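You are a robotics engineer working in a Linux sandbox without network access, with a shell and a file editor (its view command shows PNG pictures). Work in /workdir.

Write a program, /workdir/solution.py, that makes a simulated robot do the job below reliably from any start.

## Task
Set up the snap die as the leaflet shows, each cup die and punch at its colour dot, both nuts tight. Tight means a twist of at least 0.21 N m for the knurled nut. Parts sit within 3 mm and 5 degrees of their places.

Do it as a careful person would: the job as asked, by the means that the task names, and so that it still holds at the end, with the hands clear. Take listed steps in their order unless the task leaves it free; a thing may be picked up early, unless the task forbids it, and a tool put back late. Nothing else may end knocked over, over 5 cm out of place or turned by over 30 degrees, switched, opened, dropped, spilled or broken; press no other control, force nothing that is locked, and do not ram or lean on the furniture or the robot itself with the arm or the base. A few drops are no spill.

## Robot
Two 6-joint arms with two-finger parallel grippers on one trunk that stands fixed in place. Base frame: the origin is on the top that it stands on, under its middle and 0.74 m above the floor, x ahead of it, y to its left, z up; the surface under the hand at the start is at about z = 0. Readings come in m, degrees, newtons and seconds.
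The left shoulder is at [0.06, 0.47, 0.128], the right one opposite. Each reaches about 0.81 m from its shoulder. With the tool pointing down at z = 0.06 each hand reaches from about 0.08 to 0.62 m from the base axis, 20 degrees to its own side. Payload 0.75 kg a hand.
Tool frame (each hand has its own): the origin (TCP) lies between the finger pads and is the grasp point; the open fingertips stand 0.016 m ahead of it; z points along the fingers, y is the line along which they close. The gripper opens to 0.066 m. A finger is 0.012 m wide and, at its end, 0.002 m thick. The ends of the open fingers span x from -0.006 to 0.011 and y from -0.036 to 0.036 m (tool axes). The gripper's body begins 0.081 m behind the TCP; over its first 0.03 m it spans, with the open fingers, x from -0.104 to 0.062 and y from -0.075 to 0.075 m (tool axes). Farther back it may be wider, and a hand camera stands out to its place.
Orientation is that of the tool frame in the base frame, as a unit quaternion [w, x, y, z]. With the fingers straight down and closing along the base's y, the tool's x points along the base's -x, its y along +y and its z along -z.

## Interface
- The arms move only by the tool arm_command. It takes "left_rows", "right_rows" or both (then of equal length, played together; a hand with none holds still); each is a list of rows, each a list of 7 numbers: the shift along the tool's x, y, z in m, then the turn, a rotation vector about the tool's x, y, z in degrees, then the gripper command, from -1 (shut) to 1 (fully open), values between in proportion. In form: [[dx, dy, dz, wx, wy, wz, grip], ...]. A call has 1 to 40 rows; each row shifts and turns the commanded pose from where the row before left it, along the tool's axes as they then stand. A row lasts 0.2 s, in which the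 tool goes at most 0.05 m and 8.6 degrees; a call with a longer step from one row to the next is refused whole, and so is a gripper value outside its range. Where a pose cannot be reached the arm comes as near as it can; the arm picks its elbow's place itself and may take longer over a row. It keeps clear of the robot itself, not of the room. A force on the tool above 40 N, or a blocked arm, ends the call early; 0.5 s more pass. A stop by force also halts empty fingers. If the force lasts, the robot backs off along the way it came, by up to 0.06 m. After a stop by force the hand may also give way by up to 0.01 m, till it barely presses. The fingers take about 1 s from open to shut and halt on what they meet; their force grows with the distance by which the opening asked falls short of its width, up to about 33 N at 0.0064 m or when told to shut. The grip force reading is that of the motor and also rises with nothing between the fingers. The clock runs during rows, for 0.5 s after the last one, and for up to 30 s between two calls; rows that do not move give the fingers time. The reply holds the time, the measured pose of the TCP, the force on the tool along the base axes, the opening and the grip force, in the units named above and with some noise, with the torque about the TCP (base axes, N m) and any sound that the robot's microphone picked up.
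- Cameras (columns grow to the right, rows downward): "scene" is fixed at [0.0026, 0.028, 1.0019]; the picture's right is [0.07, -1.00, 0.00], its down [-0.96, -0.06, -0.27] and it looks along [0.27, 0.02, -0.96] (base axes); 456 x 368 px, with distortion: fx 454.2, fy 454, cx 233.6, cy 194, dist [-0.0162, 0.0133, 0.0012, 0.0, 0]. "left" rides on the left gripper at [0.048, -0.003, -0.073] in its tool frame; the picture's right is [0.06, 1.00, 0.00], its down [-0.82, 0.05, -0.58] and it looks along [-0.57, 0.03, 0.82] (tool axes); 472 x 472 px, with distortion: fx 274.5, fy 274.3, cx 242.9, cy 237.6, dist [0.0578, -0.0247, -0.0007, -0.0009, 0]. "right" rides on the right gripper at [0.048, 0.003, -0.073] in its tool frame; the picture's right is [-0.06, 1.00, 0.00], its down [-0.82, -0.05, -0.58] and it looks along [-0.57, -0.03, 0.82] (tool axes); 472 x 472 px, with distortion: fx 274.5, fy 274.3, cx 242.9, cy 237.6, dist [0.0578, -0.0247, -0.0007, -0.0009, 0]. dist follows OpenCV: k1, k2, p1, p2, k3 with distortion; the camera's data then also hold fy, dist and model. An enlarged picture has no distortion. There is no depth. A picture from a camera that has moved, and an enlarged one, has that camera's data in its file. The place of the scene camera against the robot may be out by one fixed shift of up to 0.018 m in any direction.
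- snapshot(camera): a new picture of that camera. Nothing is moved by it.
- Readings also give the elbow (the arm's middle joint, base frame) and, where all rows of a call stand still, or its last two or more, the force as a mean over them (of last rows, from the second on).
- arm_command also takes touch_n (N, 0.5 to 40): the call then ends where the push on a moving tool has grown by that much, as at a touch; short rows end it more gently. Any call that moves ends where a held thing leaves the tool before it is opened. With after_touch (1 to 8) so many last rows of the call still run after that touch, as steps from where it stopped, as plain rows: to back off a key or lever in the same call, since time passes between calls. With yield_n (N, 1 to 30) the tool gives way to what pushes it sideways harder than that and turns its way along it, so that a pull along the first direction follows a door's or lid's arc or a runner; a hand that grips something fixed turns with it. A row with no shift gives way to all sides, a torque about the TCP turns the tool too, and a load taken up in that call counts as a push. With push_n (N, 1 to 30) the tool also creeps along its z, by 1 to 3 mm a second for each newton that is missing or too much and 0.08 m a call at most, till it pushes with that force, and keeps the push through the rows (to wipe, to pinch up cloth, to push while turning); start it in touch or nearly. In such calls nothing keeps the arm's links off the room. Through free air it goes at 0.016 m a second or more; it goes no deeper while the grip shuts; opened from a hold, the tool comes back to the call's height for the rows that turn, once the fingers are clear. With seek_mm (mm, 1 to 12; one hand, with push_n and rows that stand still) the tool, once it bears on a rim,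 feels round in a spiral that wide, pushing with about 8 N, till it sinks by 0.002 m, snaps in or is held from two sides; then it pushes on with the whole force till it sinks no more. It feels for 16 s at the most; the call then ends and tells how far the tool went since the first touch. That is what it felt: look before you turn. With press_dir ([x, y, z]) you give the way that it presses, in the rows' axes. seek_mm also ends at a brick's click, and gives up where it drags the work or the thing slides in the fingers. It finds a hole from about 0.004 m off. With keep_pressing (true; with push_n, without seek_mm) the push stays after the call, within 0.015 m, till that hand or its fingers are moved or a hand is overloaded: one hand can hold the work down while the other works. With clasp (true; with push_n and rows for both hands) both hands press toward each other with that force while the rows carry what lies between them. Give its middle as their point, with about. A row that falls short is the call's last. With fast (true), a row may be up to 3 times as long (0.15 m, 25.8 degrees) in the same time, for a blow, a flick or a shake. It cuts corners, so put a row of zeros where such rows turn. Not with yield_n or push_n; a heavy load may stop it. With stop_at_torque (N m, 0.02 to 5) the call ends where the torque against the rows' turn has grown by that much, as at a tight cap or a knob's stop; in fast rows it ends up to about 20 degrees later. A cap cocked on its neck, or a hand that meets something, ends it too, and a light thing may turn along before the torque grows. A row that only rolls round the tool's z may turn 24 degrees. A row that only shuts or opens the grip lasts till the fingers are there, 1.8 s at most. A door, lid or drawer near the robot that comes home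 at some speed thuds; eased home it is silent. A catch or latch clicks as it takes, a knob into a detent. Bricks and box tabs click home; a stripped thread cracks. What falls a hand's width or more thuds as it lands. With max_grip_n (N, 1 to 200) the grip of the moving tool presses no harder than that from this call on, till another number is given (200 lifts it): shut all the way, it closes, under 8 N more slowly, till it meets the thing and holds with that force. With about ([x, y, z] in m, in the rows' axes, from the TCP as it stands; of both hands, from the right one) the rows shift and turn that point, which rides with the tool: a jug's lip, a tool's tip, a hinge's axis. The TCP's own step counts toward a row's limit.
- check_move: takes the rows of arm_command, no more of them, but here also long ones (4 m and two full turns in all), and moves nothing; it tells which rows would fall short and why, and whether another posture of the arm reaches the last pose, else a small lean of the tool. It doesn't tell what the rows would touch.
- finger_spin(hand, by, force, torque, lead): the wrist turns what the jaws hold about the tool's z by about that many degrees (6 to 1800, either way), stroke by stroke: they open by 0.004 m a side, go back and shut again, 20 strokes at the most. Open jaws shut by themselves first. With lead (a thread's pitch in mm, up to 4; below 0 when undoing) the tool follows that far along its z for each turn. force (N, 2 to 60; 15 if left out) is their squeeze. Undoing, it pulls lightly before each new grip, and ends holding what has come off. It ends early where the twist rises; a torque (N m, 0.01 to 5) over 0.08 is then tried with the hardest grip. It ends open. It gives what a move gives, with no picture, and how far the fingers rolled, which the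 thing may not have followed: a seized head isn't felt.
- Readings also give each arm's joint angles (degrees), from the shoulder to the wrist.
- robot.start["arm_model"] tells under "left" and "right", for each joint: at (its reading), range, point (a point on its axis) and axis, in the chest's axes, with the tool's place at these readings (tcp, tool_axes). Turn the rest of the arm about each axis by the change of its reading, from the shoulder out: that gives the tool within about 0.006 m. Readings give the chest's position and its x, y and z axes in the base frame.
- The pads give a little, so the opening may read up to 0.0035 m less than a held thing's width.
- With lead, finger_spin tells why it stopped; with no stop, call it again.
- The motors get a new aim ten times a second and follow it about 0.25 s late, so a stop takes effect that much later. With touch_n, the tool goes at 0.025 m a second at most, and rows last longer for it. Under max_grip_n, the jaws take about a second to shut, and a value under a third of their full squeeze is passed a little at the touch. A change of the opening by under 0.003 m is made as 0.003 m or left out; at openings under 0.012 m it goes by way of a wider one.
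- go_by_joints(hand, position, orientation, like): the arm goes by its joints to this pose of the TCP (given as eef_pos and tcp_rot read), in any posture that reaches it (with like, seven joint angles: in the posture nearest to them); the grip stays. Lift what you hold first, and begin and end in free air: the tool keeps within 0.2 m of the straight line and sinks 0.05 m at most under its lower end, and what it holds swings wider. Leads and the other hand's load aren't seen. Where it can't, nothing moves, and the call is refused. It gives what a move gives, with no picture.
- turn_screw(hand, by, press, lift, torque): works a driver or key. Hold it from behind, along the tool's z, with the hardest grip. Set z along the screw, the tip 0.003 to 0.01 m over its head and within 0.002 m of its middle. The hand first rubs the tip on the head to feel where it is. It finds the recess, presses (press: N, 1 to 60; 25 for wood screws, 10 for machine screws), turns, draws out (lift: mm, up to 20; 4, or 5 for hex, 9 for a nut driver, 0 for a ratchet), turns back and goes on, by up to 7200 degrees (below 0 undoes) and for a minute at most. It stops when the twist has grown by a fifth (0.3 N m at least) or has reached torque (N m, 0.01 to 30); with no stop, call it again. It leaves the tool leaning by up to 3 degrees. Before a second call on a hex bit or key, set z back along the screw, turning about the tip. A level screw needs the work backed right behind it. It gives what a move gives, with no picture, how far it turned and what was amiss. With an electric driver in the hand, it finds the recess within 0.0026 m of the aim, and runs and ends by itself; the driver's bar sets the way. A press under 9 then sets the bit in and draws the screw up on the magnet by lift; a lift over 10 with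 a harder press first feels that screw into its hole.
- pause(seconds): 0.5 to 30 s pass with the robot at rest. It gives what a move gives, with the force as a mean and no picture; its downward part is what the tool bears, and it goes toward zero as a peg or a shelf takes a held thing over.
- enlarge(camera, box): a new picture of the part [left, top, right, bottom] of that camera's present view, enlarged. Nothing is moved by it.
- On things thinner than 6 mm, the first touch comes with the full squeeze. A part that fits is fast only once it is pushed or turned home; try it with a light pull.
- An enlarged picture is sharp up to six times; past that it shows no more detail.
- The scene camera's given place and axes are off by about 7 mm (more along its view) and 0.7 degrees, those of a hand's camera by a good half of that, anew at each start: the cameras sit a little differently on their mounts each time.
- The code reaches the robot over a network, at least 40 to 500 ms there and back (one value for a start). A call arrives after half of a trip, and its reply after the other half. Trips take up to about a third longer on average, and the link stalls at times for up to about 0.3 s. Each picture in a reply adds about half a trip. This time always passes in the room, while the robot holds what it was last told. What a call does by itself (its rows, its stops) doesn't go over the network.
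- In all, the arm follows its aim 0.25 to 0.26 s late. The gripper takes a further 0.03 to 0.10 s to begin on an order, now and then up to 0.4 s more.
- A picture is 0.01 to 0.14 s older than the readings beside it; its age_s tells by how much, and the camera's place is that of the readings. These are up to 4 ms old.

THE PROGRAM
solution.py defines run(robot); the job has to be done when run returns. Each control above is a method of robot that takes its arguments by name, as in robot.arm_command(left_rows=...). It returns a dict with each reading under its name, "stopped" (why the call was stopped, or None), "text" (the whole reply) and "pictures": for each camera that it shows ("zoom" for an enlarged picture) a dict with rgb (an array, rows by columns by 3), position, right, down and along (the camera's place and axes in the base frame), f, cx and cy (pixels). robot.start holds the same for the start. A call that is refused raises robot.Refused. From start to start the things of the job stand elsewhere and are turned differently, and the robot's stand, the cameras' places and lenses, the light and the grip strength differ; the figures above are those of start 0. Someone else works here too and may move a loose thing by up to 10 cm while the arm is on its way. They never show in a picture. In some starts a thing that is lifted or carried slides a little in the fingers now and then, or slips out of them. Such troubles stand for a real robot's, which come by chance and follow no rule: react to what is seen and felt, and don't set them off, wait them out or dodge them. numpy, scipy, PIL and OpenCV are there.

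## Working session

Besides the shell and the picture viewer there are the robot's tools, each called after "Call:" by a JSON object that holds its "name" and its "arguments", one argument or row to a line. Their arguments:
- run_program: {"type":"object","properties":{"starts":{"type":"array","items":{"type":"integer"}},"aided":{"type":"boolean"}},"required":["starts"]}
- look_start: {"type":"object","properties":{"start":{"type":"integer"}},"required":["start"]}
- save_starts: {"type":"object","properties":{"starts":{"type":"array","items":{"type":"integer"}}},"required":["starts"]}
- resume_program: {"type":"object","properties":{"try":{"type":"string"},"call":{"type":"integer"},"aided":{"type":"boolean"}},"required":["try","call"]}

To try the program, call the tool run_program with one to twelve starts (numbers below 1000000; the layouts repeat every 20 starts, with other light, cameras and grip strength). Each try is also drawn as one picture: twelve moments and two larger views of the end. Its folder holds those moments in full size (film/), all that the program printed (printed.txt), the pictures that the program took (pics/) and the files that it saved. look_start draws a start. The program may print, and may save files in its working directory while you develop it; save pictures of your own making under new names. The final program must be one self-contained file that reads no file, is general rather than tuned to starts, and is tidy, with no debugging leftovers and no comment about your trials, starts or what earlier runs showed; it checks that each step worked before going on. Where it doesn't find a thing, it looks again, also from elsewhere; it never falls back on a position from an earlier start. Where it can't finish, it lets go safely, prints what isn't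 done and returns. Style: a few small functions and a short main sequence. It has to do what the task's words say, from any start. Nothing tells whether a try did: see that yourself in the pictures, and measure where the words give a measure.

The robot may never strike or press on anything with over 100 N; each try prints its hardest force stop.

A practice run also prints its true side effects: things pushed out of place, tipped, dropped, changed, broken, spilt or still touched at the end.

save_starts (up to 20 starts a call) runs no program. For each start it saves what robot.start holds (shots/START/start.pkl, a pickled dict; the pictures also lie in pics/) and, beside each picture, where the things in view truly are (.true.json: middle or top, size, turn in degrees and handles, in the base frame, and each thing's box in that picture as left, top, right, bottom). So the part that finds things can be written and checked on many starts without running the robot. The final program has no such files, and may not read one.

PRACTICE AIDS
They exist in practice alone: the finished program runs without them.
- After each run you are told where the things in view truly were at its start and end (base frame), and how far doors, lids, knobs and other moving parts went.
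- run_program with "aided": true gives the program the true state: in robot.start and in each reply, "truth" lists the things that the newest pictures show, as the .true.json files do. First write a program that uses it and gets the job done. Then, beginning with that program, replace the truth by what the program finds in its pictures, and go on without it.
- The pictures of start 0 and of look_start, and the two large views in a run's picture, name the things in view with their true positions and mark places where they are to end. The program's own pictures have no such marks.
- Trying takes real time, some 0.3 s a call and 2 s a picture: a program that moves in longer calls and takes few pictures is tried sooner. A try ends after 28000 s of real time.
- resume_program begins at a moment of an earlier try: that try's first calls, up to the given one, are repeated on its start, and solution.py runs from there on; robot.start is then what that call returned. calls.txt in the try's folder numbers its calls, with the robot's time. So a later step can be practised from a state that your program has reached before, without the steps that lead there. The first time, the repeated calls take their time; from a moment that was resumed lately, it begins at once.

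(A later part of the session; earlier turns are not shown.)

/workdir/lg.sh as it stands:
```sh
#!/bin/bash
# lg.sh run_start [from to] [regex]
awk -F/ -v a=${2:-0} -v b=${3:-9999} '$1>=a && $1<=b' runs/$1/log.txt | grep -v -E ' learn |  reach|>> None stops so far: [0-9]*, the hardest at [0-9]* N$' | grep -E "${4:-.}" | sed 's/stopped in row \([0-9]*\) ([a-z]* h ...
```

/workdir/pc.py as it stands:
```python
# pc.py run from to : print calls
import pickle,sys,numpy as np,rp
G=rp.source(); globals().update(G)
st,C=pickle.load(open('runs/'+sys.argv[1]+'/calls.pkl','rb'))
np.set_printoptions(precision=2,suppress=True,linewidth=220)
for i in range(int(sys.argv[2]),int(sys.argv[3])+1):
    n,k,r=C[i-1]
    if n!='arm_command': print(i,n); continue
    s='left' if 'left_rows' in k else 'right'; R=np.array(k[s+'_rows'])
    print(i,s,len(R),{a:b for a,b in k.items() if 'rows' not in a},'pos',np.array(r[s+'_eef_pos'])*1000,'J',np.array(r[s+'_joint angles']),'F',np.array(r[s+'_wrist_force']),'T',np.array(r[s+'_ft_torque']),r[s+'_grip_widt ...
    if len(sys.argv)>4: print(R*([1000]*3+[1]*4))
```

Call:
{"name": "run_program", "arguments": {
  "starts": [120,128,129,134,116,118,102,115,111,103,104,110],
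  "aided": true
}}

```text
start 120: the program ran to its end; ended at 1260 s after 493 calls; force stops 0; side effects: none; picture: runs/028_start120/film.png
truly, at the start (base frame, m): cup die middle [0.196, 0.284, 0.022], turned 152.0 degrees; snap punch middle [0.438, -0.299, 0.034], turned -167.0 degrees; cup die middle [0.192, 0.234, 0.022], turned -62.0 degrees; snap punch middle [0.464, -0.149, 0.034], turned 179.0 degrees; cup die middle [0.219, 0.358, 0.022], turned 162.0 degrees; snap punch middle [0.33, -0.186, 0.034], turned 68.0 degrees; die spring middle [0.273, 0.184, 0.032], turned 10.0 degrees; die spring middle [0.359, 0.191, 0.032], turned -164.0 degrees; edge guide middle [0.165, -0.066, 0.013], turned -61.0 degrees; punch plate middle [0.417, 0.151, 0.023], turned 82.0 degrees; knurled nut middle [0.285, -0.125, 0.016], turned -90.0 degrees; knurled nut middle [0.251, -0.219, 0.016], turned -54.0 degrees; die bolster middle [0.315, 0.055, 0.057], turned -90.0 degrees; snap die kit board middle [0.345, 0.055, 0.025], turned -90.0 degrees; snap die leaflet middle [0.612, 0.055, 0.133], turned -90.0 degrees
truly, at the end (base frame, m): cup die middle [0.307, 0.089, 0.033], turned 154.0 degrees; snap punch middle [0.307, 0.089, 0.079], turned -95.0 degrees; cup die middle [0.307, 0.055, 0.033], turned -75.0 degrees; snap punch middle [0.307, 0.055, 0.079], turned -163.0 degrees; cup die middle [0.307, 0.021, 0.033], turned 155.0 degrees; snap punch middle [0.307, 0.021, 0.079], turned 87.0 degrees; die spring middle [0.307, -0.029, 0.053], turned 30.0 degrees; die spring middle [0.307, 0.141, 0.053], turned -171.0 degrees; punch plate middle [0.307, 0.055, 0.084], turned 90.0 degrees; knurled nut middle [0.307, 0.14, 0.099], turned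 -125.0 degrees; knurled nut middle [0.307, -0.03, 0.099], turned -109.0 degrees; orange t-shirt middle [0.351, -0.468, 0.038], its own corners (two of the hem, then the upper outer ends) [[0.359, -0.548, 0.006], [0.347, -0.477, 0.005], [0.449, -0.419, 0.005], [0.275, -0.523, 0.005]], the middle of its top edge [0.375, -0.381, 0.012], 20% lying open; pressing basket middle [0.36, -0.472, 0.05], turned 0.0 degrees; die bolster middle [0.315, 0.055, 0.057], turned -90.0 degrees; snap die kit board middle [0.345, 0.055, 0.025], turned -90.0 degrees
punch plate: it slipped out of the fingers
The snap die is set up.

start 128: the program ran to its end; ended at 966 s after 247 calls; force stops 0; side effects: none; picture: runs/028_start128/film.png
truly, at the start (base frame, m): cup die middle [0.178, 0.252, 0.013], turned 93.0 degrees; snap punch middle [0.419, -0.327, 0.034], turned -112.0 degrees; cup die middle [0.146, 0.168, 0.013], turned 52.0 degrees; snap punch middle [0.384, -0.116, 0.034], turned -166.0 degrees; cup die middle [0.282, 0.366, 0.022], turned 156.0 degrees; snap punch middle [0.347, -0.291, 0.034], turned 128.0 degrees; die spring middle [0.342, 0.332, 0.032], turned -77.0 degrees; die spring middle [0.34, 0.276, 0.032], turned 155.0 degrees; edge guide middle [0.169, -0.008, 0.007], turned -88.0 degrees; punch plate middle [0.464, -0.051, 0.024], turned 88.0 degrees; knurled nut middle [0.212, -0.17, 0.016], turned -23.0 degrees; die bolster middle [0.315, 0.005, 0.057], turned -90.0 degrees; snap die kit board middle [0.345, 0.005, 0.025], turned -90.0 degrees; snap die leaflet middle [0.623, 0.034, 0.133], turned -90.0 degrees
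truly, at the end (base frame, m): cup die middle [0.307, 0.039, 0.033], turned 95.0 degrees; snap punch middle [0.419, -0.327, 0.034], turned -112.0 degrees; cup die middle [0.307, 0.005, 0.033], turned 125.0 degrees; snap punch middle [0.384, -0.116, 0.034], turned -166.0 degrees; cup die middle [0.307, -0.029, 0.033], turned -135.0 degrees; snap punch middle [0.347, -0.291, 0.034], turned 128.0 degrees; die spring middle [0.342, 0.332, 0.032], turned -77.0 degrees; die spring middle [0.34, 0.276, 0.032], turned 155.0 degrees; edge guide middle [0.366, -0.014, 0.016], turned 90.0 degrees; punch plate middle [0.465, -0.051, 0.024], turned 88.0 degrees; knurled nut middle [0.212, -0.17, 0.016], turned -23.0 degrees; knurled nut middle [0.292, -0.28, 0.016], turned -76.0 degrees; orange t-shirt middle [0.351, -0.518, 0.038], its own corners (two of the hem, then the upper outer ends) [[0.359, -0.598, 0.006], [0.347, -0.527, 0.005], [0.449, -0.469, 0.005], [0.275, -0.573, 0.005]], the middle of its top edge [0.375, -0.431, 0.012], 20% lying open; pressing basket middle [0.36, -0.522, 0.05], turned 0.0 degrees; die bolster middle [0.315, 0.005, 0.057], turned -90.0 degrees; snap die kit board middle [0.345, 0.005, 0.025], turned -90.0 degrees
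edge guide: there is no way to take it and bring it to its place
edge guide: it slipped out of the fingers
edge guide: it does not sit right
edge guide: there is no way to take it and bring it to its place
edge guide: there is no way to take it and bring it to its place
edge guide: there is no way to take it and bring it to its place
edge guide: there is no way to take it and bring it to its place
edge guide: there is no way to take it and bring it to its place
edge guide: there is no way to take it and bring it to its place
edge guide: there is no way to take it and bring it to its place
edge guide: there is no way to take it and bring it to its place
Stopped: the edge guide could not be put in its place.
Not in place: punch plate, edge guide, spring, spring, red punch, yellow punch, green punch, nut, nut.

start 129: the program ran to its end; ended at 946 s after 428 calls; force stops 0; side effects: none; picture: runs/028_start129/film.png
truly, at the start (base frame, m): cup die middle [0.23, 0.223, 0.022], turned 101.0 degrees; snap punch middle [0.314, -0.347, 0.034], turned -25.0 degrees; cup die middle [0.262, 0.145, 0.022], turned -99.0 degrees; snap punch middle [0.417, -0.208, 0.034], turned -61.0 degrees; snap punch middle [0.426, -0.318, 0.034], turned -12.0 degrees; die spring middle [0.401, 0.296, 0.032], turned -69.0 degrees; die spring middle [0.391, 0.128, 0.032], turned -124.0 degrees; edge guide middle [0.132, -0.046, 0.007], turned 110.0 degrees; punch plate middle [0.435, -0.045, 0.025], turned -90.0 degrees; knurled nut middle [0.213, -0.214, 0.016], turned -107.0 degrees; knurled nut middle [0.26, -0.306, 0.016], turned -100.0 degrees; die bolster middle [0.315, -0.045, 0.057], turned -90.0 degrees; snap die kit board middle [0.345, -0.045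, 0.025], turned -90.0 degrees; snap die leaflet middle [0.618, -0.025, 0.133], turned -88.0 degrees
truly, at the end (base frame, m): cup die middle [0.306, -0.011, 0.033], turned 41.0 degrees; snap punch middle [0.307, -0.011, 0.079], turned -84.0 degrees; cup die middle [0.307, -0.046, 0.033], turned 8.0 degrees; snap punch middle [0.307, -0.045, 0.079], turned -40.0 degrees; cup die middle [0.307, -0.08, 0.033], turned -164.0 degrees; snap punch middle [0.307, -0.079, 0.079], turned -14.0 degrees; die spring middle [0.307, 0.04, 0.053], turned -69.0 degrees; die spring middle [0.306, -0.13, 0.053], turned -141.0 degrees; punch plate middle [0.307, -0.045, 0.084], turned -90.0 degrees; knurled nut middle [0.307, 0.04, 0.099], turned 147.0 degrees; knurled nut middle [0.307, -0.13, 0.099], turned 174.0 degrees; orange t-shirt middle [0.351, -0.568, 0.038], its own corners (two of the hem, then the upper outer ends) [[0.359, -0.648, 0.006], [0.347, -0.577, 0.005], [0.449, -0.519, 0.005], [0.275, -0.623, 0.005]], the middle of its top edge [0.375, -0.481, 0.012], 20% lying open; pressing basket middle [0.36, -0.572, 0.05], turned 0.0 degrees; die bolster middle [0.315, -0.045, 0.057], turned -90.0 degrees; snap die kit board middle [0.345, -0.045, 0.025], turned -90.0 degrees
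The snap die is set up.

start 134: the program ran to its end; ended at 779 s after 216 calls; force stops 0; side effects: none; picture: runs/028_start134/film.png
truly, at the start (base frame, m): cup die middle [0.239, 0.22, 0.022], turned -115.0 degrees; snap punch middle [0.343, -0.335, 0.034], turned 20.0 degrees; cup die middle [0.141, 0.104, 0.013], turned 44.0 degrees; snap punch middle [0.436, -0.183, 0.034], turned -71.0 degrees; cup die middle [0.249, 0.301, 0.022], turned 28.0 degrees; snap punch middle [0.44, -0.267, 0.034], turned -150.0 degrees; die spring middle [0.477, 0.25, 0.032], turned -153.0 degrees; die spring middle [0.329, 0.175, 0.032], turned -76.0 degrees; edge guide middle [0.111, -0.095, 0.007], turned -114.0 degrees; punch plate middle [0.435, -0.045, 0.025], turned -90.0 degrees; knurled nut middle [0.284, -0.244, 0.016], turned 139.0 degrees; die bolster middle [0.315, -0.045, 0.057], turned -90.0 degrees; snap die kit board middle [0.345, -0.045, 0.025], turned -90.0 degrees; snap die leaflet middle [0.612, -0.045, 0.133], turned -90.0 degrees
truly, at the end (base frame, m): cup die middle [0.307, -0.011, 0.033], turned 175.0 degrees; snap punch middle [0.343, -0.335, 0.034], turned 20.0 degrees; cup die middle [0.23, -0.175, 0.019], turned 45.0 degrees; snap punch middle [0.436, -0.183, 0.034], turned -71.0 degrees; cup die middle [0.307, -0.079, 0.033], turned -105.0 degrees; snap punch middle [0.44, -0.267, 0.034], turned -150.0 degrees; die spring middle [0.477, 0.25, 0.032], turned -153.0 degrees; die spring middle [0.329, 0.175, 0.032], turned -76.0 degrees; edge guide middle [0.063, -0.127, 0.007], turned -113.0 degrees; punch plate middle [0.435, -0.045, 0.025], turned -90.0 degrees; knurled nut middle [0.284, -0.244, 0.016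], turned 139.0 degrees; knurled nut middle [0.285, -0.295, 0.016], turned -90.0 degrees; orange t-shirt middle [0.351, -0.568, 0.038], its own corners (two of the hem, then the upper outer ends) [[0.359, -0.648, 0.006], [0.347, -0.577, 0.005], [0.449, -0.519, 0.005], [0.275, -0.623, 0.005]], the middle of its top edge [0.375, -0.481, 0.012], 20% lying open; pressing basket middle [0.36, -0.572, 0.05], turned 0.0 degrees; die bolster middle [0.315, -0.045, 0.057], turned -90.0 degrees; snap die kit board middle [0.345, -0.045, 0.025], turned -90.0 degrees
yellow cup die: it is not where it was
yellow cup die: it is not where it was
yellow cup die: it is not where it was
yellow cup die: it is not where it was
yellow cup die: the fingers met something
yellow cup die: the fingers met something
yellow cup die: the fingers met something
yellow cup die: the fingers met something
yellow cup die: it is not under the hand
yellow cup die: it is not where it was
yellow cup die: it is not under the hand
Stopped: the yellow cup die could not be put in its place.
Not in place: punch plate, edge guide, spring, spring, red punch, yellow punch, green punch, nut, nut, yellow cup die.

start 116: the program ran to its end; ended at 1056 s after 480 calls; force stops 0; side effects: none; picture: runs/028_start116/film.png
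truly, at the start (base frame, m): cup die middle [0.255, 0.135, 0.022], turned -99.0 degrees; snap punch middle [0.332, -0.419, 0.034], turned 94.0 degrees; cup die middle [0.189, 0.107, 0.022], turned -71.0 degrees; snap punch middle [0.42, -0.229, 0.034], turned -33.0 degrees; cup die middle [0.228, 0.265, 0.022], turned -84.0 degrees; snap punch middle [0.359, -0.327, 0.034], turned 147.0 degrees; die spring middle [0.348, 0.282, 0.032], turned -139.0 degrees; die spring middle [0.325, 0.131, 0.032], turned 169.0 degrees; edge guide middle [0.179, 0.013, 0.014], turned -74.0 degrees; punch plate middle [0.439, 0.003, 0.024], turned -100.0 degrees; knurled nut middle [0.214, -0.216, 0.016], turned 139.0 degrees; knurled nut middle [0.218, -0.271, 0.016], turned 27.0 degrees; die bolster middle [0.315, -0.045, 0.057], turned -90.0 degrees; snap die kit board middle [0.345, -0.045, 0.025], turned -90.0 degrees; snap die leaflet middle [0.62, -0.03, 0.133], turned -89.0 degrees
truly, at the end (base frame, m): cup die middle [0.306, -0.011, 0.033], turned -154.0 degrees; snap punch middle [0.307, -0.011, 0.079], turned 72.0 degrees; cup die middle [0.307, -0.045, 0.033], turned -151.0 degrees; snap punch middle [0.307, -0.045, 0.079], turned -56.0 degrees; cup die middle [0.306, -0.079, 0.033], turned 161.0 degrees; snap punch middle [0.306, -0.08, 0.079], turned -171.0 degrees; die spring middle [0.306, 0.04, 0.053], turned -130.0 degrees; die spring middle [0.307, -0.131, 0.053], turned 120.0 degrees; edge guide middle [0.343, -0.046, 0.038], turned -90.0 degrees; punch plate middle [0.306, -0.045, 0.084], turned -90.0 degrees; knurled nut middle [0.307, 0.04, 0.099], turned 43.0 degrees; knurled nut middle [0.307, -0.13, 0.099], turned 29.0 degrees; orange t-shirt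 middle [0.351, -0.568, 0.038], its own corners (two of the hem, then the upper outer ends) [[0.359, -0.648, 0.006], [0.347, -0.577, 0.005], [0.449, -0.519, 0.005], [0.275, -0.623, 0.005]], the middle of its top edge [0.375, -0.481, 0.012], 20% lying open; pressing basket middle [0.36, -0.572, 0.05], turned 0.0 degrees; die bolster middle [0.315, -0.045, 0.057], turned -90.0 degrees; snap die kit board middle [0.345, -0.045, 0.025], turned -90.0 degrees
The snap die is set up.

start 118: the program ran to its end; ended at 1006 s after 466 calls; force stops 0; side effects: none; picture: runs/028_start118/film.png
truly, at the start (base frame, m): cup die middle [0.175, 0.18, 0.013], turned 43.0 degrees; snap punch middle [0.313, -0.362, 0.034], turned -99.0 degrees; cup die middle [0.197, 0.11, 0.022], turned 66.0 degrees; snap punch middle [0.333, -0.244, 0.034], turned 68.0 degrees; cup die middle [0.296, 0.303, 0.022], turned -138.0 degrees; snap punch middle [0.339, -0.305, 0.034], turned 176.0 degrees; die spring middle [0.487, 0.227, 0.032], turned -167.0 degrees; die spring middle [0.394, 0.118, 0.032], turned 149.0 degrees; edge guide middle [0.183, -0.044, 0.016], turned 151.0 degrees; punch plate middle [0.442, -0.131, 0.024], turned 100.0 degrees; knurled nut middle [0.158, -0.241, 0.007], turned 147.0 degrees; knurled nut middle [0.242, -0.321, 0.016], turned 3.0 degrees; die bolster middle [0.315, -0.045, 0.057], turned -90.0 degrees; snap die kit board middle [0.345, -0.045, 0.025], turned -90.0 degrees; snap die leaflet middle [0.621, -0.072, 0.133], turned -90.0 degrees
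truly, at the end (base frame, m): cup die middle [0.307, -0.011, 0.033], turned -16.0 degrees; snap punch middle [0.306, -0.012, 0.079], turned -121.0 degrees; cup die middle [0.307, -0.045, 0.033], turned -6.0 degrees; snap punch middle [0.306, -0.046, 0.079], turned 71.0 degrees; cup die middle [0.307, -0.079, 0.033], turned 174.0 degrees; snap punch middle [0.306, -0.08, 0.079], turned 174.0 degrees; die spring middle [0.306, 0.04, 0.053], turned -157.0 degrees; die spring middle [0.307, -0.129, 0.053], turned 119.0 degrees; edge guide middle [0.344, -0.045, 0.038], turned -90.0 degrees; punch plate middle [0.307, -0.045, 0.084], turned 90.0 degrees; knurled nut middle [0.307, 0.04, 0.099], turned -133.0 degrees; knurled nut middle [0.307, -0.13, 0.099], turned -76.0 degrees; orange t-shirt middle [0.351, -0.568, 0.038], its own corners (two of the hem, then the upper outer ends) [[0.359, -0.648, 0.006], [0.347, -0.577, 0.005], [0.449, -0.519, 0.005], [0.275, -0.623, 0.005]], the middle of its top edge [0.375, -0.481, 0.012], 20% lying open; pressing basket middle [0.36, -0.572, 0.05], turned 0.0 degrees; die bolster middle [0.315, -0.045, 0.057], turned -90.0 degrees; snap die kit board middle [0.345, -0.045, 0.025], turned -90.0 degrees
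green cup die: it is not where it was
The snap die is set up.

start 102: the program ran to its end; ended at 1075 s after 477 calls; force stops 0; side effects: none; picture: runs/028_start102/film.png
truly, at the start (base frame, m): cup die middle [0.198, 0.194, 0.022], turned -6.0 degrees; snap punch middle [0.303, -0.357, 0.034], turned -45.0 degrees; cup die middle [0.244, 0.155, 0.022], turned -93.0 degrees; snap punch middle [0.415, -0.182, 0.034], turned 154.0 degrees; cup die middle [0.169, 0.245, 0.013], turned 119.0 degrees; snap punch middle [0.362, -0.246, 0.035], turned -23.0 degrees; die spring middle [0.354, 0.374, 0.032], turned -58.0 degrees; die spring middle [0.332, 0.205, 0.032], turned 103.0 degrees; edge guide middle [0.125, 0.05, 0.007], turned 110.0 degrees; punch plate middle [0.474, 0.088, 0.022], turned -97.0 degrees; knurled nut middle [0.226, -0.142, 0.016], turned 43.0 degrees; knurled nut middle [0.188, -0.222, 0.016], turned -98.0 degrees; die bolster middle [0.315, 0.005, 0.057], turned -90.0 degrees; snap die kit board middle [0.345, 0.005, 0.025], turned -90.0 degrees; snap die leaflet middle [0.62, 0.075, 0.133], turned -90.0 degrees
truly, at the end (base frame, m): cup die middle [0.309, 0.039, 0.038], turned -16.0 degrees; snap punch middle [0.306, 0.039, 0.079], turned 84.0 degrees; cup die middle [0.2, -0.016, 0.019], turned 18.0 degrees; snap punch middle [0.306, 0.006, 0.079], turned -159.0 degrees; cup die middle [0.306, -0.029, 0.033], turned 9.0 degrees; snap punch middle [0.306, -0.029, 0.079], turned -65.0 degrees; die spring middle [0.307, 0.09, 0.053], turned -58.0 degrees; die spring middle [0.306, -0.08, 0.053], turned 78.0 degrees; edge guide middle [0.343, 0.005, 0.038], turned 90.0 degrees; punch plate middle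 [0.307, 0.005, 0.084], turned 90.0 degrees; knurled nut middle [0.307, 0.09, 0.099], turned 64.0 degrees; knurled nut middle [0.306, -0.08, 0.099], turned -108.0 degrees; orange t-shirt middle [0.351, -0.518, 0.038], its own corners (two of the hem, then the upper outer ends) [[0.359, -0.598, 0.006], [0.348, -0.526, 0.005], [0.449, -0.469, 0.005], [0.275, -0.573, 0.005]], the middle of its top edge [0.375, -0.43, 0.012], 20% lying open; pressing basket middle [0.36, -0.522, 0.05], turned 0.0 degrees; die bolster middle [0.314, 0.005, 0.057], turned -90.0 degrees; snap die kit board middle [0.345, 0.005, 0.025], turned -90.0 degrees
Not in place: yellow cup die.

start 115: the program ran to its end; ended at 1174 s after 490 calls; force stops 0; side effects: none; picture: runs/028_start115/film.png
truly, at the start (base frame, m): cup die middle [0.285, 0.18, 0.024], turned -90.0 degrees; cup die middle [0.218, 0.151, 0.022], turned 169.0 degrees; snap punch middle [0.41, -0.137, 0.034], turned -86.0 degrees; cup die middle [0.253, 0.323, 0.022], turned -62.0 degrees; snap punch middle [0.439, -0.285, 0.034], turned -72.0 degrees; die spring middle [0.436, 0.268, 0.032], turned -109.0 degrees; die spring middle [0.349, 0.145, 0.032], turned 65.0 degrees; edge guide middle [0.204, -0.113, 0.016], turned 144.0 degrees; punch plate middle [0.474, 0.042, 0.021], turned -88.0 degrees; knurled nut middle [0.263, -0.19, 0.016], turned -25.0 degrees; knurled nut middle [0.236, -0.24, 0.016], turned -167.0 degrees; die bolster middle [0.315, -0.045, 0.057], turned -90.0 degrees; snap die kit board middle [0.345, -0.045, 0.025], turned -90.0 degrees; snap die leaflet middle [0.612, -0.045, 0.133], turned -90.0 degrees
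truly, at the end (base frame, m): cup die middle [0.307, -0.011, 0.033], turned -70.0 degrees; snap punch middle [0.307, -0.011, 0.079], turned 42.0 degrees; cup die middle [0.307, -0.045, 0.033], turned 70.0 degrees; snap punch middle [0.306, -0.046, 0.079], turned -78.0 degrees; cup die middle [0.307, -0.08, 0.033], turned 15.0 degrees; snap punch middle [0.307, -0.079, 0.079], turned -67.0 degrees; die spring middle [0.307, 0.04, 0.053], turned -132.0 degrees; die spring middle [0.307, -0.13, 0.053], turned 41.0 degrees; edge guide middle [0.343, -0.045, 0.038], turned -90.0 degrees; punch plate middle [0.307, -0.045, 0.084], turned -90.0 degrees; knurled nut middle [0.307, 0.04, 0.099], turned -77.0 degrees; knurled nut middle [0.307, -0.13, 0.099], turned 133.0 degrees; orange t-shirt middle [0.351, -0.568, 0.038], its own corners (two of the hem, then the upper outer ends) [[0.359, -0.648, 0.006], [0.347, -0.577, 0.005], [0.449, -0.519, 0.005], [0.275, -0.623, 0.005]], the middle of its top edge [0.375, -0.481, 0.012], 20% lying open; pressing basket middle [0.36, -0.572, 0.05], turned 0.0 degrees; die bolster middle [0.315, -0.045, 0.057], turned -90.0 degrees; snap die kit board middle [0.345, -0.045, 0.025], turned -90.0 degrees
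The snap die is set up.

start 111: the program ran to its end; ended at 869 s after 189 calls; force stops 0; side effects: none; picture: runs/028_start111/film.png
truly, at the start (base frame, m): cup die middle [0.168, 0.185, 0.013], turned 131.0 degrees; cup die middle [0.278, 0.098, 0.022], turned -33.0 degrees; snap punch middle [0.328, -0.179, 0.034], turned -25.0 degrees; cup die middle [0.219, 0.254, 0.022], turned 65.0 degrees; snap punch middle [0.364, -0.32, 0.036], turned 139.0 degrees; die spring middle [0.339, 0.305, 0.032], turned 41.0 degrees; die spring middle [0.406, 0.203, 0.032], turned 16.0 degrees; edge guide middle [0.23, -0.243, 0.016], turned -99.0 degrees; punch plate middle [0.456, -0.18, 0.022], turned -84.0 degrees; knurled nut middle [0.175, -0.241, 0.011], turned -47.0 degrees; knurled nut middle [0.293, -0.337, 0.016], turned 59.0 degrees; die bolster middle [0.315, -0.045, 0.057], turned -90.0 degrees; snap die kit board middle [0.345, -0.045, 0.025], turned -90.0 degrees; snap die leaflet middle [0.612, -0.045, 0.133], turned -90.0 degrees
truly, at the end (base frame, m): cup die middle [0.307, -0.011, 0.033], turned 55.0 degrees; snap punch middle [0.383, -0.402, 0.034], turned 23.0 degrees; cup die middle [0.307, -0.045, 0.033], turned -1.0 degrees; snap punch middle [0.328, -0.179, 0.034], turned -25.0 degrees; cup die middle [0.307, -0.079, 0.033], turned 175.0 degrees; snap punch middle [0.364, -0.32, 0.036], turned 139.0 degrees; die spring middle [0.339, 0.305, 0.032], turned 41.0 degrees; die spring middle [0.406, 0.203, 0.032], turned 16.0 degrees; edge guide middle [0.23, -0.243, 0.016], turned -99.0 degrees; punch plate middle [0.456, -0.18, 0.022], turned -84.0 degrees; knurled nut middle [0.175, -0.241, 0.011], turned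 -47.0 degrees; knurled nut middle [0.293, -0.337, 0.016], turned 59.0 degrees; orange t-shirt middle [0.351, -0.568, 0.038], its own corners (two of the hem, then the upper outer ends) [[0.359, -0.648, 0.006], [0.347, -0.577, 0.005], [0.449, -0.519, 0.005], [0.275, -0.623, 0.005]], the middle of its top edge [0.375, -0.481, 0.012], 20% lying open; pressing basket middle [0.36, -0.572, 0.05], turned 0.0 degrees; die bolster middle [0.315, -0.045, 0.057], turned -90.0 degrees; snap die kit board middle [0.345, -0.045, 0.025], turned -90.0 degrees
green cup die: it is not where it was
edge guide: there is no way to take it and bring it to its place
edge guide: there is no way to take it and bring it to its place
edge guide: there is no way to take it and bring it to its place
edge guide: there is no way to take it and bring it to its place
edge guide: there is no way to take it and bring it to its place
edge guide: there is no way to take it and bring it to its place
edge guide: there is no way to take it and bring it to its place
edge guide: there is no way to take it and bring it to its place
edge guide: there is no way to take it and bring it to its place
edge guide: there is no way to take it and bring it to its place
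edge guide: there is no way to take it and bring it to its place
edge guide: there is no way to take it and bring it to its place
Stopped: the edge guide could not be put in its place.
Not in place: punch plate, edge guide, spring, spring, red punch, yellow punch, green punch, nut, nut.

start 103: the program ran to its end; ended at 1019 s after 455 calls; force stops 0; side effects: none; picture: runs/028_start103/film.png
truly, at the start (base frame, m): cup die middle [0.206, 0.211, 0.022], turned 34.0 degrees; snap punch middle [0.389, -0.411, 0.034], turned -62.0 degrees; cup die middle [0.258, 0.099, 0.022], turned -124.0 degrees; snap punch middle [0.381, -0.207, 0.034], turned -113.0 degrees; cup die middle [0.227, 0.263, 0.022], turned -138.0 degrees; snap punch middle [0.422, -0.283, 0.034], turned 95.0 degrees; die spring middle [0.452, 0.327, 0.032], turned -19.0 degrees; die spring middle [0.315, 0.24, 0.032], turned 9.0 degrees; edge guide middle [0.197, 0.015, 0.016], turned 176.0 degrees; punch plate middle [0.456, 0.045, 0.023], turned 78.0 degrees; knurled nut middle [0.217, -0.22, 0.016], turned 26.0 degrees; knurled nut middle [0.232, -0.335, 0.016], turned 50.0 degrees; die bolster middle [0.315, -0.045, 0.057], turned -90.0 degrees; snap die kit board middle [0.345, -0.045, 0.025], turned -90.0 degrees; snap die leaflet middle [0.617, -0.071, 0.133], turned -91.0 degrees
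truly, at the end (base frame, m): cup die middle [0.307, -0.011, 0.033], turned -6.0 degrees; snap punch middle [0.307, -0.012, 0.079], turned -84.0 degrees; cup die middle [0.307, -0.045, 0.033], turned 165.0 degrees; snap punch middle [0.307, -0.045, 0.079], turned -102.0 degrees; cup die middle [0.307, -0.079, 0.033], turned 106.0 degrees; snap punch middle [0.306, -0.079, 0.079], turned 105.0 degrees; die spring middle [0.307, 0.04, 0.053], turned -29.0 degrees; die spring middle [0.307, -0.13, 0.053], turned -16.0 degrees; edge guide middle [0.344, -0.046, 0.038], turned -90.0 degrees; punch plate middle [0.307, -0.045, 0.084], turned 90.0 degrees; knurled nut middle [0.307, 0.04, 0.099], turned 93.0 degrees; knurled nut middle [0.307, -0.13, 0.099], turned -19.0 degrees; orange t-shirt middle [0.351, -0.568, 0.038], its own corners (two of the hem, then the upper outer ends) [[0.359, -0.648, 0.006], [0.347, -0.577, 0.005], [0.449, -0.519, 0.005], [0.275, -0.623, 0.005]], the middle of its top edge [0.375, -0.481, 0.012], 20% lying open; pressing basket middle [0.36, -0.572, 0.05], turned 0.0 degrees; die bolster middle [0.315, -0.045, 0.057], turned -90.0 degrees; snap die kit board middle [0.345, -0.045, 0.025], turned -90.0 degrees
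edge guide: there is no way to take it and bring it to its place
The snap die is set up.

start 104: the program ran to its end; ended at 941 s after 454 calls; force stops 0; side effects: none; picture: runs/028_start104/film.png
truly, at the start (base frame, m): cup die middle [0.214, 0.171, 0.022], turned 11.0 degrees; snap punch middle [0.358, -0.358, 0.034], turned 135.0 degrees; cup die middle [0.166, 0.118, 0.013], turned 103.0 degrees; snap punch middle [0.46, -0.228, 0.034], turned 104.0 degrees; cup die middle [0.194, 0.234, 0.022], turned 31.0 degrees; snap punch middle [0.446, -0.301, 0.034], turned -42.0 degrees; die spring middle [0.348, 0.333, 0.032], turned -164.0 degrees; die spring middle [0.374, 0.116, 0.032], turned 21.0 degrees; edge guide middle [0.222, -0.128, 0.016], turned -122.0 degrees; punch plate middle [0.42, -0.013, 0.024], turned 70.0 degrees; knurled nut middle [0.297, -0.274, 0.016], turned -1.0 degrees; knurled nut middle [0.275, -0.336, 0.016], turned -58.0 degrees; die bolster middle [0.315, -0.045, 0.057], turned -90.0 degrees; snap die kit board middle [0.345, -0.045, 0.025], turned -90.0 degrees; snap die leaflet middle [0.614, -0.093, 0.133], turned -90.0 degrees
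truly, at the end (base frame, m): cup die middle [0.307, -0.011, 0.033], turned 33.0 degrees; snap punch middle [0.307, -0.011, 0.079], turned -177.0 degrees; cup die middle [0.306, -0.045, 0.033], turned 74.0 degrees; snap punch middle [0.307, -0.045, 0.079], turned 115.0 degrees; cup die middle [0.306, -0.079, 0.033], turned -72.0 degrees; snap punch middle [0.307, -0.079, 0.079], turned -40.0 degrees; die spring middle [0.307, 0.04, 0.053], turned -175.0 degrees; die spring middle [0.307, -0.13, 0.053], turned 20.0 degrees; edge guide middle [0.344, -0.045, 0.038], turned -90.0 degrees; punch plate middle [0.307, -0.045, 0.084], turned 90.0 degrees; knurled nut middle [0.307, 0.04, 0.099], turned -50.0 degrees; knurled nut middle [0.307, -0.13, 0.099], turned -89.0 degrees; orange t-shirt middle [0.351, -0.568, 0.038], its own corners (two of the hem, then the upper outer ends) [[0.359, -0.648, 0.006], [0.347, -0.577, 0.005], [0.449, -0.519, 0.005], [0.275, -0.623, 0.005]], the middle of its top edge [0.375, -0.481, 0.012], 20% lying open; pressing basket middle [0.36, -0.572, 0.05], turned 0.0 degrees; die bolster middle [0.315, -0.045, 0.057], turned -90.0 degrees; snap die kit board middle [0.345, -0.045, 0.025], turned -90.0 degrees
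truly, parts that move: tagging gun trigger slides from 0 (shut) to 14 (open) mm: -0 at the start, -0 to -0 on the way, -0 at the end
The snap die is set up.

start 110: the program ran to its end; ended at 1003 s after 475 calls; force stops 0; side effects: none; picture: runs/028_start110/film.png
truly, at the start (base frame, m): cup die middle [0.175, 0.226, 0.013], turned -177.0 degrees; snap punch middle [0.333, -0.341, 0.034], turned 3.0 degrees; cup die middle [0.244, 0.145, 0.022], turned -23.0 degrees; snap punch middle [0.444, -0.202, 0.034], turned 26.0 degrees; cup die middle [0.221, 0.295, 0.022], turned -20.0 degrees; snap punch middle [0.429, -0.274, 0.034], turned -67.0 degrees; die spring middle [0.415, 0.324, 0.032], turned -169.0 degrees; die spring middle [0.331, 0.14, 0.032], turned -34.0 degrees; edge guide middle [0.164, -0.165, 0.012], turned 119.0 degrees; punch plate middle [0.427, 0.126, 0.017], turned 110.0 degrees; knurled nut middle [0.238, -0.219, 0.016], turned -149.0 degrees; knurled nut middle [0.257, -0.271, 0.016], turned 60.0 degrees; die bolster middle [0.315, -0.045, 0.057], turned -90.0 degrees; snap die kit board middle [0.345, -0.045, 0.025], turned -90.0 degrees; snap die leaflet middle [0.616, -0.07, 0.133], turned -91.0 degrees
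truly, at the end (base frame, m): cup die middle [0.307, -0.011, 0.033], turned 91.0 degrees; snap punch middle [0.307, -0.011, 0.079], turned 31.0 degrees; cup die middle [0.307, -0.045, 0.033], turned -114.0 degrees; snap punch middle [0.307, -0.045, 0.079], turned 15.0 degrees; cup die middle [0.307, -0.079, 0.033], turned -138.0 degrees; snap punch middle [0.307, -0.079, 0.079], turned -60.0 degrees; die spring middle [0.307, 0.04, 0.053], turned -174.0 degrees; die spring middle [0.307, -0.131, 0.053], turned -62.0 degrees; edge guide middle [0.344, -0.045, 0.038], turned 90.0 degrees; punch plate middle [0.307, -0.045, 0.084], turned 90.0 degrees; knurled nut middle [0.307, 0.04, 0.099], turned -92.0 degrees; knurled nut middle [0.307, -0.13, 0.099], turned -6.0 degrees; orange t-shirt middle [0.351, -0.568, 0.038], its own corners (two of the hem, then the upper outer ends) [[0.359, -0.648, 0.006], [0.347, -0.577, 0.005], [0.449, -0.519, 0.005], [0.275, -0.623, 0.005]], the middle of its top edge [0.375, -0.481, 0.012], 20% lying open; pressing basket middle [0.36, -0.572, 0.05], turned 0.0 degrees; die bolster middle [0.315, -0.045, 0.057], turned -90.0 degrees; snap die kit board middle [0.345, -0.045, 0.025], turned -90.0 degrees
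The snap die is set up.
```

```bash
cd /workdir; W=160 ./lg.sh 028_start111 0 999 | grep -v -E "ways| die " | sed -n '1,14p;44,75p'
```

```text
42/117 find nut 0.97 E(2.0 -0.7 -2.1) t1:0
42/117 find edge guide 0.91 E(1.6 -0.3 0.1) t99:0
42/117 find nut 0.88 E(0.9 -1.2 -3.5) t39:38
42/117 find yellow punch 0.87 E(0.1 -0.6 -0.4) t2:0
42/117 find red punch 0.81 E(20.4 -83.0 -1.9) t3:1
42/117 find spring 0.77 E(1.0 0 0.5) t2:0
42/117 find spring 0.74 E(0.1 0 4.0) t0:0
42/117 find punch plate 0.72 E(-0.9 -0.9 1.7) t2:3
42/117 find green punch 0.72 E(-0.7 0.8 -2.3) t4:1
45/160 inspect 0.06 0.00 E(-69.0 -39.4 2.5) t0:90
47/165 inspect 0.06 0.00 E(-80.6 -34.2 2.5) t0:90
47/165 TROUBLE it is not where it was
49/182 inspect 0.41 0.35 E(-0.1 2.4 0.1) t89:90
51/186 inspect 0.76 0.70 E(-0.5 3.0 0.3) t91:90
110/338 inhand 0.83 22.01 [1.3 0.1 0.1 0 1.8 0]
110/338 lineup [-0.2 1.6 -0.8 0 -0.1 -0.2] E(0.2 -0.2 0.2) t0:0
113/343 inhand 0.82 21.58 [1.3 0.2 0.1 0 1.9 0]
113/343 lineup [0.8 -0.5 -0.1 -0.3 -0.1 -0.1] E(0.4 -0.2 0.4) t0:1
114/346 lower True [-7.3 33.6 29.8] [-0.6 0.5 -0.1]
116/350 inhand 0.88 19.47 [1.5 0.2 -0.1 0 5.3 0]
116/350 lineup [1.0 -1.5 -10.7 -2.5 -2.2 0.1] E(1.0 -1.0 1.3) t3:4
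118/354 inhand 0.83 17.88 [1.5 0.2 0 0 5.3 0]
118/354 lineup [-0.7 1.3 -2.0 -0.1 0 0] E(0.1 0.1 0.2) t0:0
123/364 inhand 0.74 18.02 [1.4 0.2 0.1 0 4.6 0]
123/364 lineup [-0.1 -0.3 -0.1 0.5 0.4 0.2] E(0.1 -0.6 0.3) t1:1
124/367 lower True [-7.0 33.4 20.1] [-0.4 -0.3 0.7]
128/374 seated 0.74 0.89 [0.1 -0.2 0.4 0.1 -0.2 0] E(-0.2 0 -0.1) t0:0
131/385 inspect 0.91 0.85 E(-0.1 0 -0.6) t0:0
131/385 move left True 0.58 [-37.3 141.6 38.4] [-0.1 0 -1.0] [-7.8 -1.3 52.9] [-0.1 0 -1.0]
133/391 track 0.81 E(0 0.5 -0.5) t0:0
135/395 grasp [-0.4 1.7 -1.8 0 0.1 -0.2]
137/398 lifted 18.50 [7.0 0 30.6]
139/403 inhand 0.79 21.71 [-0.5 0.1 -0.8 0 0 0]
139/403 lineup [-0.2 -0.2 -11.1 -0.1 0 -0.2] E(0.2 -0.7 0.1) t0:1
141/406 inhand 0.70 17.23 [-0.3 0.1 -1.2 0.1 0.2 0]
141/406 lineup [-0.4 0.1 -0.8 -0.3 0.2 -0.2] E(0.3 -0.2 -0.2) t0:0
142/408 lower True [-7.9 -0.1 28.5] [-1.2 2.8 -3.5]
144/413 inhand 0.66 16.32 [-0.7 0.2 -0.5 0.1 0.6 0]
144/413 lineup [-0.3 0.2 -16.0 -0.6 -0.1 -0.1] E(0 -0.4 -0.8) t1:1
148/421 inhand 0.70 16.16 [0.8 0 -3.2 0 0.5 0]
148/421 lineup [1.7 -2.1 -1.7 0.1 0.1 0.1] E(-0.4 0.4 3.2) t0:1
150/425 inhand 0.67 17.00 [-0.5 0.1 -0.7 0.1 1.1 0]
150/425 lineup [-0.5 2.0 -0.9 -0.6 -0.1 0.1] E(0.7 -0.1 -0.8) t1:1
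155/436 inhand 0.73 19.61 [-0.6 0.2 -0.6 0.1 0.8 0]
155/436 lineup [-0.5 1.9 -3.5 0.7 0.4 -0.3] E(0.4 -0.7 -0.5) t1:1
158/444 lower True [-8.0 -0.2 19.1] [-1.0 1.5 -3.6]
```

```bash
cd /workdir && python jolt.py 'runs/028_*' | grep -B1 "^  "; W=160 ./lg.sh 028_start102 0 999 '!!|==|TROUB|check' | uniq -f1 | cut -c1-110 | awk '/!! cup/{c++; if(c>6) next} {print}'
```

```text
runs/028_start102
  369 nut ['1:-37/t14'] rows1 roll3 grip-1.0 []
42/117 == green cup die [-146.0 241.5 16.4]
71/214 == red cup die [-116.4 189.2 25.0]
90/253 == yellow cup die [-71.3 150.6 26.2]
115/305 == edge guide [-192.7 43.9 3.1]
137/351 == spring [38.5 368.9 31.0]
156/393 == spring [17.5 200.6 31.5]
190/469 check green cup die [84.2 100.0] [80.7 100.0] E(0.5 -0.3 -1.3) t0:0
190/469 check red cup die [84.8 100.0] [87.7 100.0] E(0.6 -0.3 -1.3) t0:0
190/469 check yellow cup die [78.3 100.0] [78.3 100.0] E(0.5 -0.3 -1.3) t0:0
190/469 check edge guide [84.3 100.0] [80.3 100.0] E(-0.5 -0.3 -0.8) t0:0
190/469 check spring [90.3 94.5] [0.3 0.5] E(0.6 -0.3 -1.3) t0:0
190/469 check spring [0.7 1.1] [88.7 94.1] E(0.4 -1.3 -1.3) t0:0
190/469 == punch plate [160.0 83.1 21.7]
207/519 == punch plate [-100.1 17.1 22.2]
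227/557 == yellow punch [101.0 -187.2 52.9]
248/606 == green punch [45.0 -250.5 55.2]
268/654 == red punch [-11.2 -361.9 53.0]
288/702 == nut [-87.6 -144.3 19.1]
368/877 !! cup [-6.0 34.0 39.0 14.0]
368/877 !! cup [-59.0 -5.0 23.0 93.0]
369/878 !! cup [-6.0 33.0 38.0 19.0]
369/878 !! cup [-115.0 -21.0 19.0 90.0]
370/878 !! cup [-6.0 33.0 38.0 19.0]
370/878 !! cup [-115.0 -21.0 19.0 90.0]
375/884 == nut [-126.4 -227.8 17.5]
476/1069 check green cup die [76.8 100.0] [84.3 100.0] E(0.8 0 -0.3) t0:0
476/1069 check red cup die [37.6 100.0] [26.5 100.0] E(-1.9 0 -5.3) t0:18
476/1069 check yellow cup die [0 100.0] [0 100.0] E(0.9 34.0 -0.3) t0:0
476/1069 check edge guide [0 0] [0 0] E(-0.1 -0.2 0.2) t0:0
476/1069 check spring [0 0] [74.5 62.6] E(0.2 0 0.7) t0:0
476/1069 check spring [71.3 64.6] [0 0] E(0.7 0 0.7) t0:0
476/1069 check punch plate [19.7 14.7] [19.9 13.6] E(-0.1 0 0.2) t0:0
476/1069 check yellow punch [81.3 100.0] [84.7 100.0] E(0.9 -1.0 -0.8) t0:0
476/1069 check green punch [73.1 100.0] [87.1 100.0] E(0.8 0 -0.8) t0:0
476/1069 check red punch [84.3 100.0] [82.8 100.0] E(1.1 0 -0.8) t0:0
476/1069 check nut [0 0] [52.2 100.0] E(0.2 0 0.2) t0:0
476/1069 check nut [88.4 100.0] [0 0] E(0.7 0 0.2) t0:0
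```

```bash
cd /workdir && W=220 ./lg.sh 028_start102 300 376 'grip|stroke|twist|bolster|lower'; python pc.py 028_start102 354 372 | cut -c1-200
```

```text
304/747 lower True [-8.3 84.9 98.7] [-0.7 -1.8 -7.2]
315/770   grip [-0.6 -1.7 0.8] 27.80 26.00 -0.01 nut y74 z107
316/773 stroke 300.29 True [1.5 -0.7 -0.7] 27.80 0.00 nut y134 z108
321/782   grip [0.1 -0.5 0.4] 27.00 25.90 0.01 nut y132 z107
322/786 stroke 299.66 True [0.3 -0.3 0.8] 26.80 0.03 nut y-168 z106
326/792   grip [-0.1 -1.3 -0.4] 27.30 25.10 0.02 nut y-168 z106
327/796 stroke 299.92 True [1.6 -1.0 -0.2] 26.80 0.02 nut y-101 z105
332/806   grip [0.4 -0.6 0.1] 27.80 25.80 -0.01 nut y-100 z105
333/809 stroke 299.40 True [0.4 -0.5 0.8] 27.80 0.04 nut y-38 z104
337/816   grip [0 -0.8 -0.3] 28.10 26.00 0.00 nut y-38 z104
338/819 stroke 300.48 True [0.9 -0.6 0.5] 28.10 0.02 nut y23 z103
342/826   grip [0 -1.5 -0.8] 27.00 25.60 0.01 nut y23 z103
343/829 stroke 299.88 True [1.1 -0.7 -0.3] 26.80 0.09 nut y82 z101
348/838   grip [-0.1 -1.4 1.0] 27.80 26.30 -0.01 nut y81 z101
349/842 stroke 299.86 True [0.6 -0.6 1.4] 26.80 0.00 nut y149 z100
354/852   grip [0.3 -0.1 -0.2] 28.10 25.80 0.01 nut y149 z100
355/855 stroke 299.39 True [0.2 -0.2 0.4] 27.80 0.01 nut y-150 z99
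359/861   grip [0 -0.6 -0.8] 27.80 26.40 0.02 nut y-150 z99
360/864 stroke 150.01 False [0.4 -0.4 -0.6] 26.80 -0.09 nut y82 z99
366/874   grip [0.8 -0.1 1.4] 27.30 26.00 0.03 nut y80 z99
371/878 twist [0 12.0 21.0 19.0 30.0 40.0] [-1.0 0.5 1.3] nut y64 z99
354 left 1 {} pos [308.1  93.2 115.7] J [ 56.5  21.    0.   82.6   0.3  77.3 149.9] F [-1.3  0.7  0.1] T [-0.08 -0.18  0.01] 0.0281 
355 left 13 {'stop_at_torque': 0.12} pos [308.2  93.2 115.1] J [  56.5   21.1    0.    82.7    0.3   77.2 -149.5] F [ 2.2 -2.3  0.8] T [-0.09  0.22  0.01] 0.0278 
356 left 1 {} pos [308.6  93.8 115.5] J [  56.5   21.1    0.    82.7    0.1   77.3 -150.1] F [ 0.9 -0.6 -0.6] T [0.1  0.03 0.  ] 0.0429 
357 left 13 {} pos [308.1  93.4 115.9] J [ 56.5  21.    0.   82.7   0.3  77.4 149. ] F [ 0.5  0.2 -1.2] T [-0.06 -0.05  0.04] 0.0429 
358 left 1 {} pos [308.9  93.9 116.2] J [ 56.5  21.    0.   82.6   0.   77.4 149.5] F [-0.5  1.  -1.7] T [-0.15 -0.07  0.03] 0.0429 
359 left 1 {} pos [308.2  93.7 116.3] J [ 56.5  21.    0.   82.6   0.2  77.5 149.1] F [ 0.1 -0.5 -0.5] T [-0.04 -0.08  0.02] 0.0278 
360 left 13 {'stop_at_torque': 0.12} pos [308.   93.8 116.1] J [56.5 21.   0.  82.6  0.2 77.6  0. ] F [0.5 1.  5.7] T [ 0.15  0.01 -0.09] 0.0268 stopped in row 9 (left hand): the torque grew by the am
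361 left 1 {} pos [308.1  93.6 116.1] J [56.5 21.   0.  82.6  0.2 77.5  0.4] F [ 1.4 -1.6  1.4] T [0.14 0.03 0.02] 0.0429 
362 left 3 {} pos [308.1  93.2 115.8] J [56.5 21.   0.  82.6  0.3 77.3 59.5] F [-1.6  2.5 -0.6] T [-0.09 -0.1  -0.02] 0.0429 
363 left 9 {} pos [309.2  93.2 115.1] J [56.2 20.9  0.  83.1  0.7 76.6 60.4] F [ 0.4 -0.8  3.1] T [ 0.13  0.07 -0.03] 0.0429 
364 left 9 {} pos [310.   94.1 114.2] J [56.  21.   0.  83.1  0.7 76.7 59.5] F [ 0.1 -0.9  2.2] T [0.13 0.09 0.03] 0.0429 
365 left 1 {} pos [310.   94.4 113.9] J [56.  21.   0.  83.1  0.8 76.7 59.6] F [-0.4  1.8 -1.2] T [-0.14 -0.11  0.01] 0.0429 
366 left 1 {} pos [309.4  93.4 114.1] J [56.1 21.   0.  83.1  0.9 76.7 59.6] F [-0.1 -1.   0.2] T [-0.11 -0.11  0.03] 0.0273 
367 left 1 {} pos [309.4  93.4 114.1] J [56.1 21.   0.  83.1  0.9 76.7 57.7] F [-0.4 -0.9 -1.5] T [-0.14  0.04  0.12] 0.0273 
368 left 1 {} pos [309.4  93.3 114.1] J [56.1 21.   0.  83.1  0.9 76.7 54.7] F [-0.6 -1.5 -1.5] T [-0.08  0.03  0.21] 0.0273 
369 left 1 {} pos [309.2  93.  114.2] J [56.1 21.   0.  83.   1.1 76.7 51.8] F [-0.1 -5.2 -0.6] T [0.14 0.01 0.19] 0.0268 
370 left 1 {} pos [309.2  92.9 114.2] J [56.1 21.   0.  83.   1.1 76.7 49.2] F [ 0.7 -4.3  0.1] T [-0.01  0.07  0.3 ] 0.0268 
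371 left 1 {} pos [309.2  92.9 114.2] J [56.1 21.   0.  83.   1.1 76.7 46.7] F [ 0.8 -2.5  1.1] T [-0.21  0.08  0.4 ] 0.0268 
372 left 1 {} pos [309.7  93.8 114.3] J [56.1 21.   0.  83.   0.8 76.8 44.8] F [-0.9  2.  -1.2] T [-0.11 -0.09 -0.02] 0.0429 
```

```bash
cd /workdir && ls -d runs/*start56; python jolt.py 'runs/02[0-5]_*' | grep -B1 "^  "
```

```text
runs/023_start56
runs/023_start49
  78 yellow cup die ['1:14/t8'] rows1 roll0 grip-0.1 []
--
runs/023_start56
  599 nut ['1:16/t0', '0:-15/t0', '-1:68/t40'] rows1 roll3 grip-1.0 []
```

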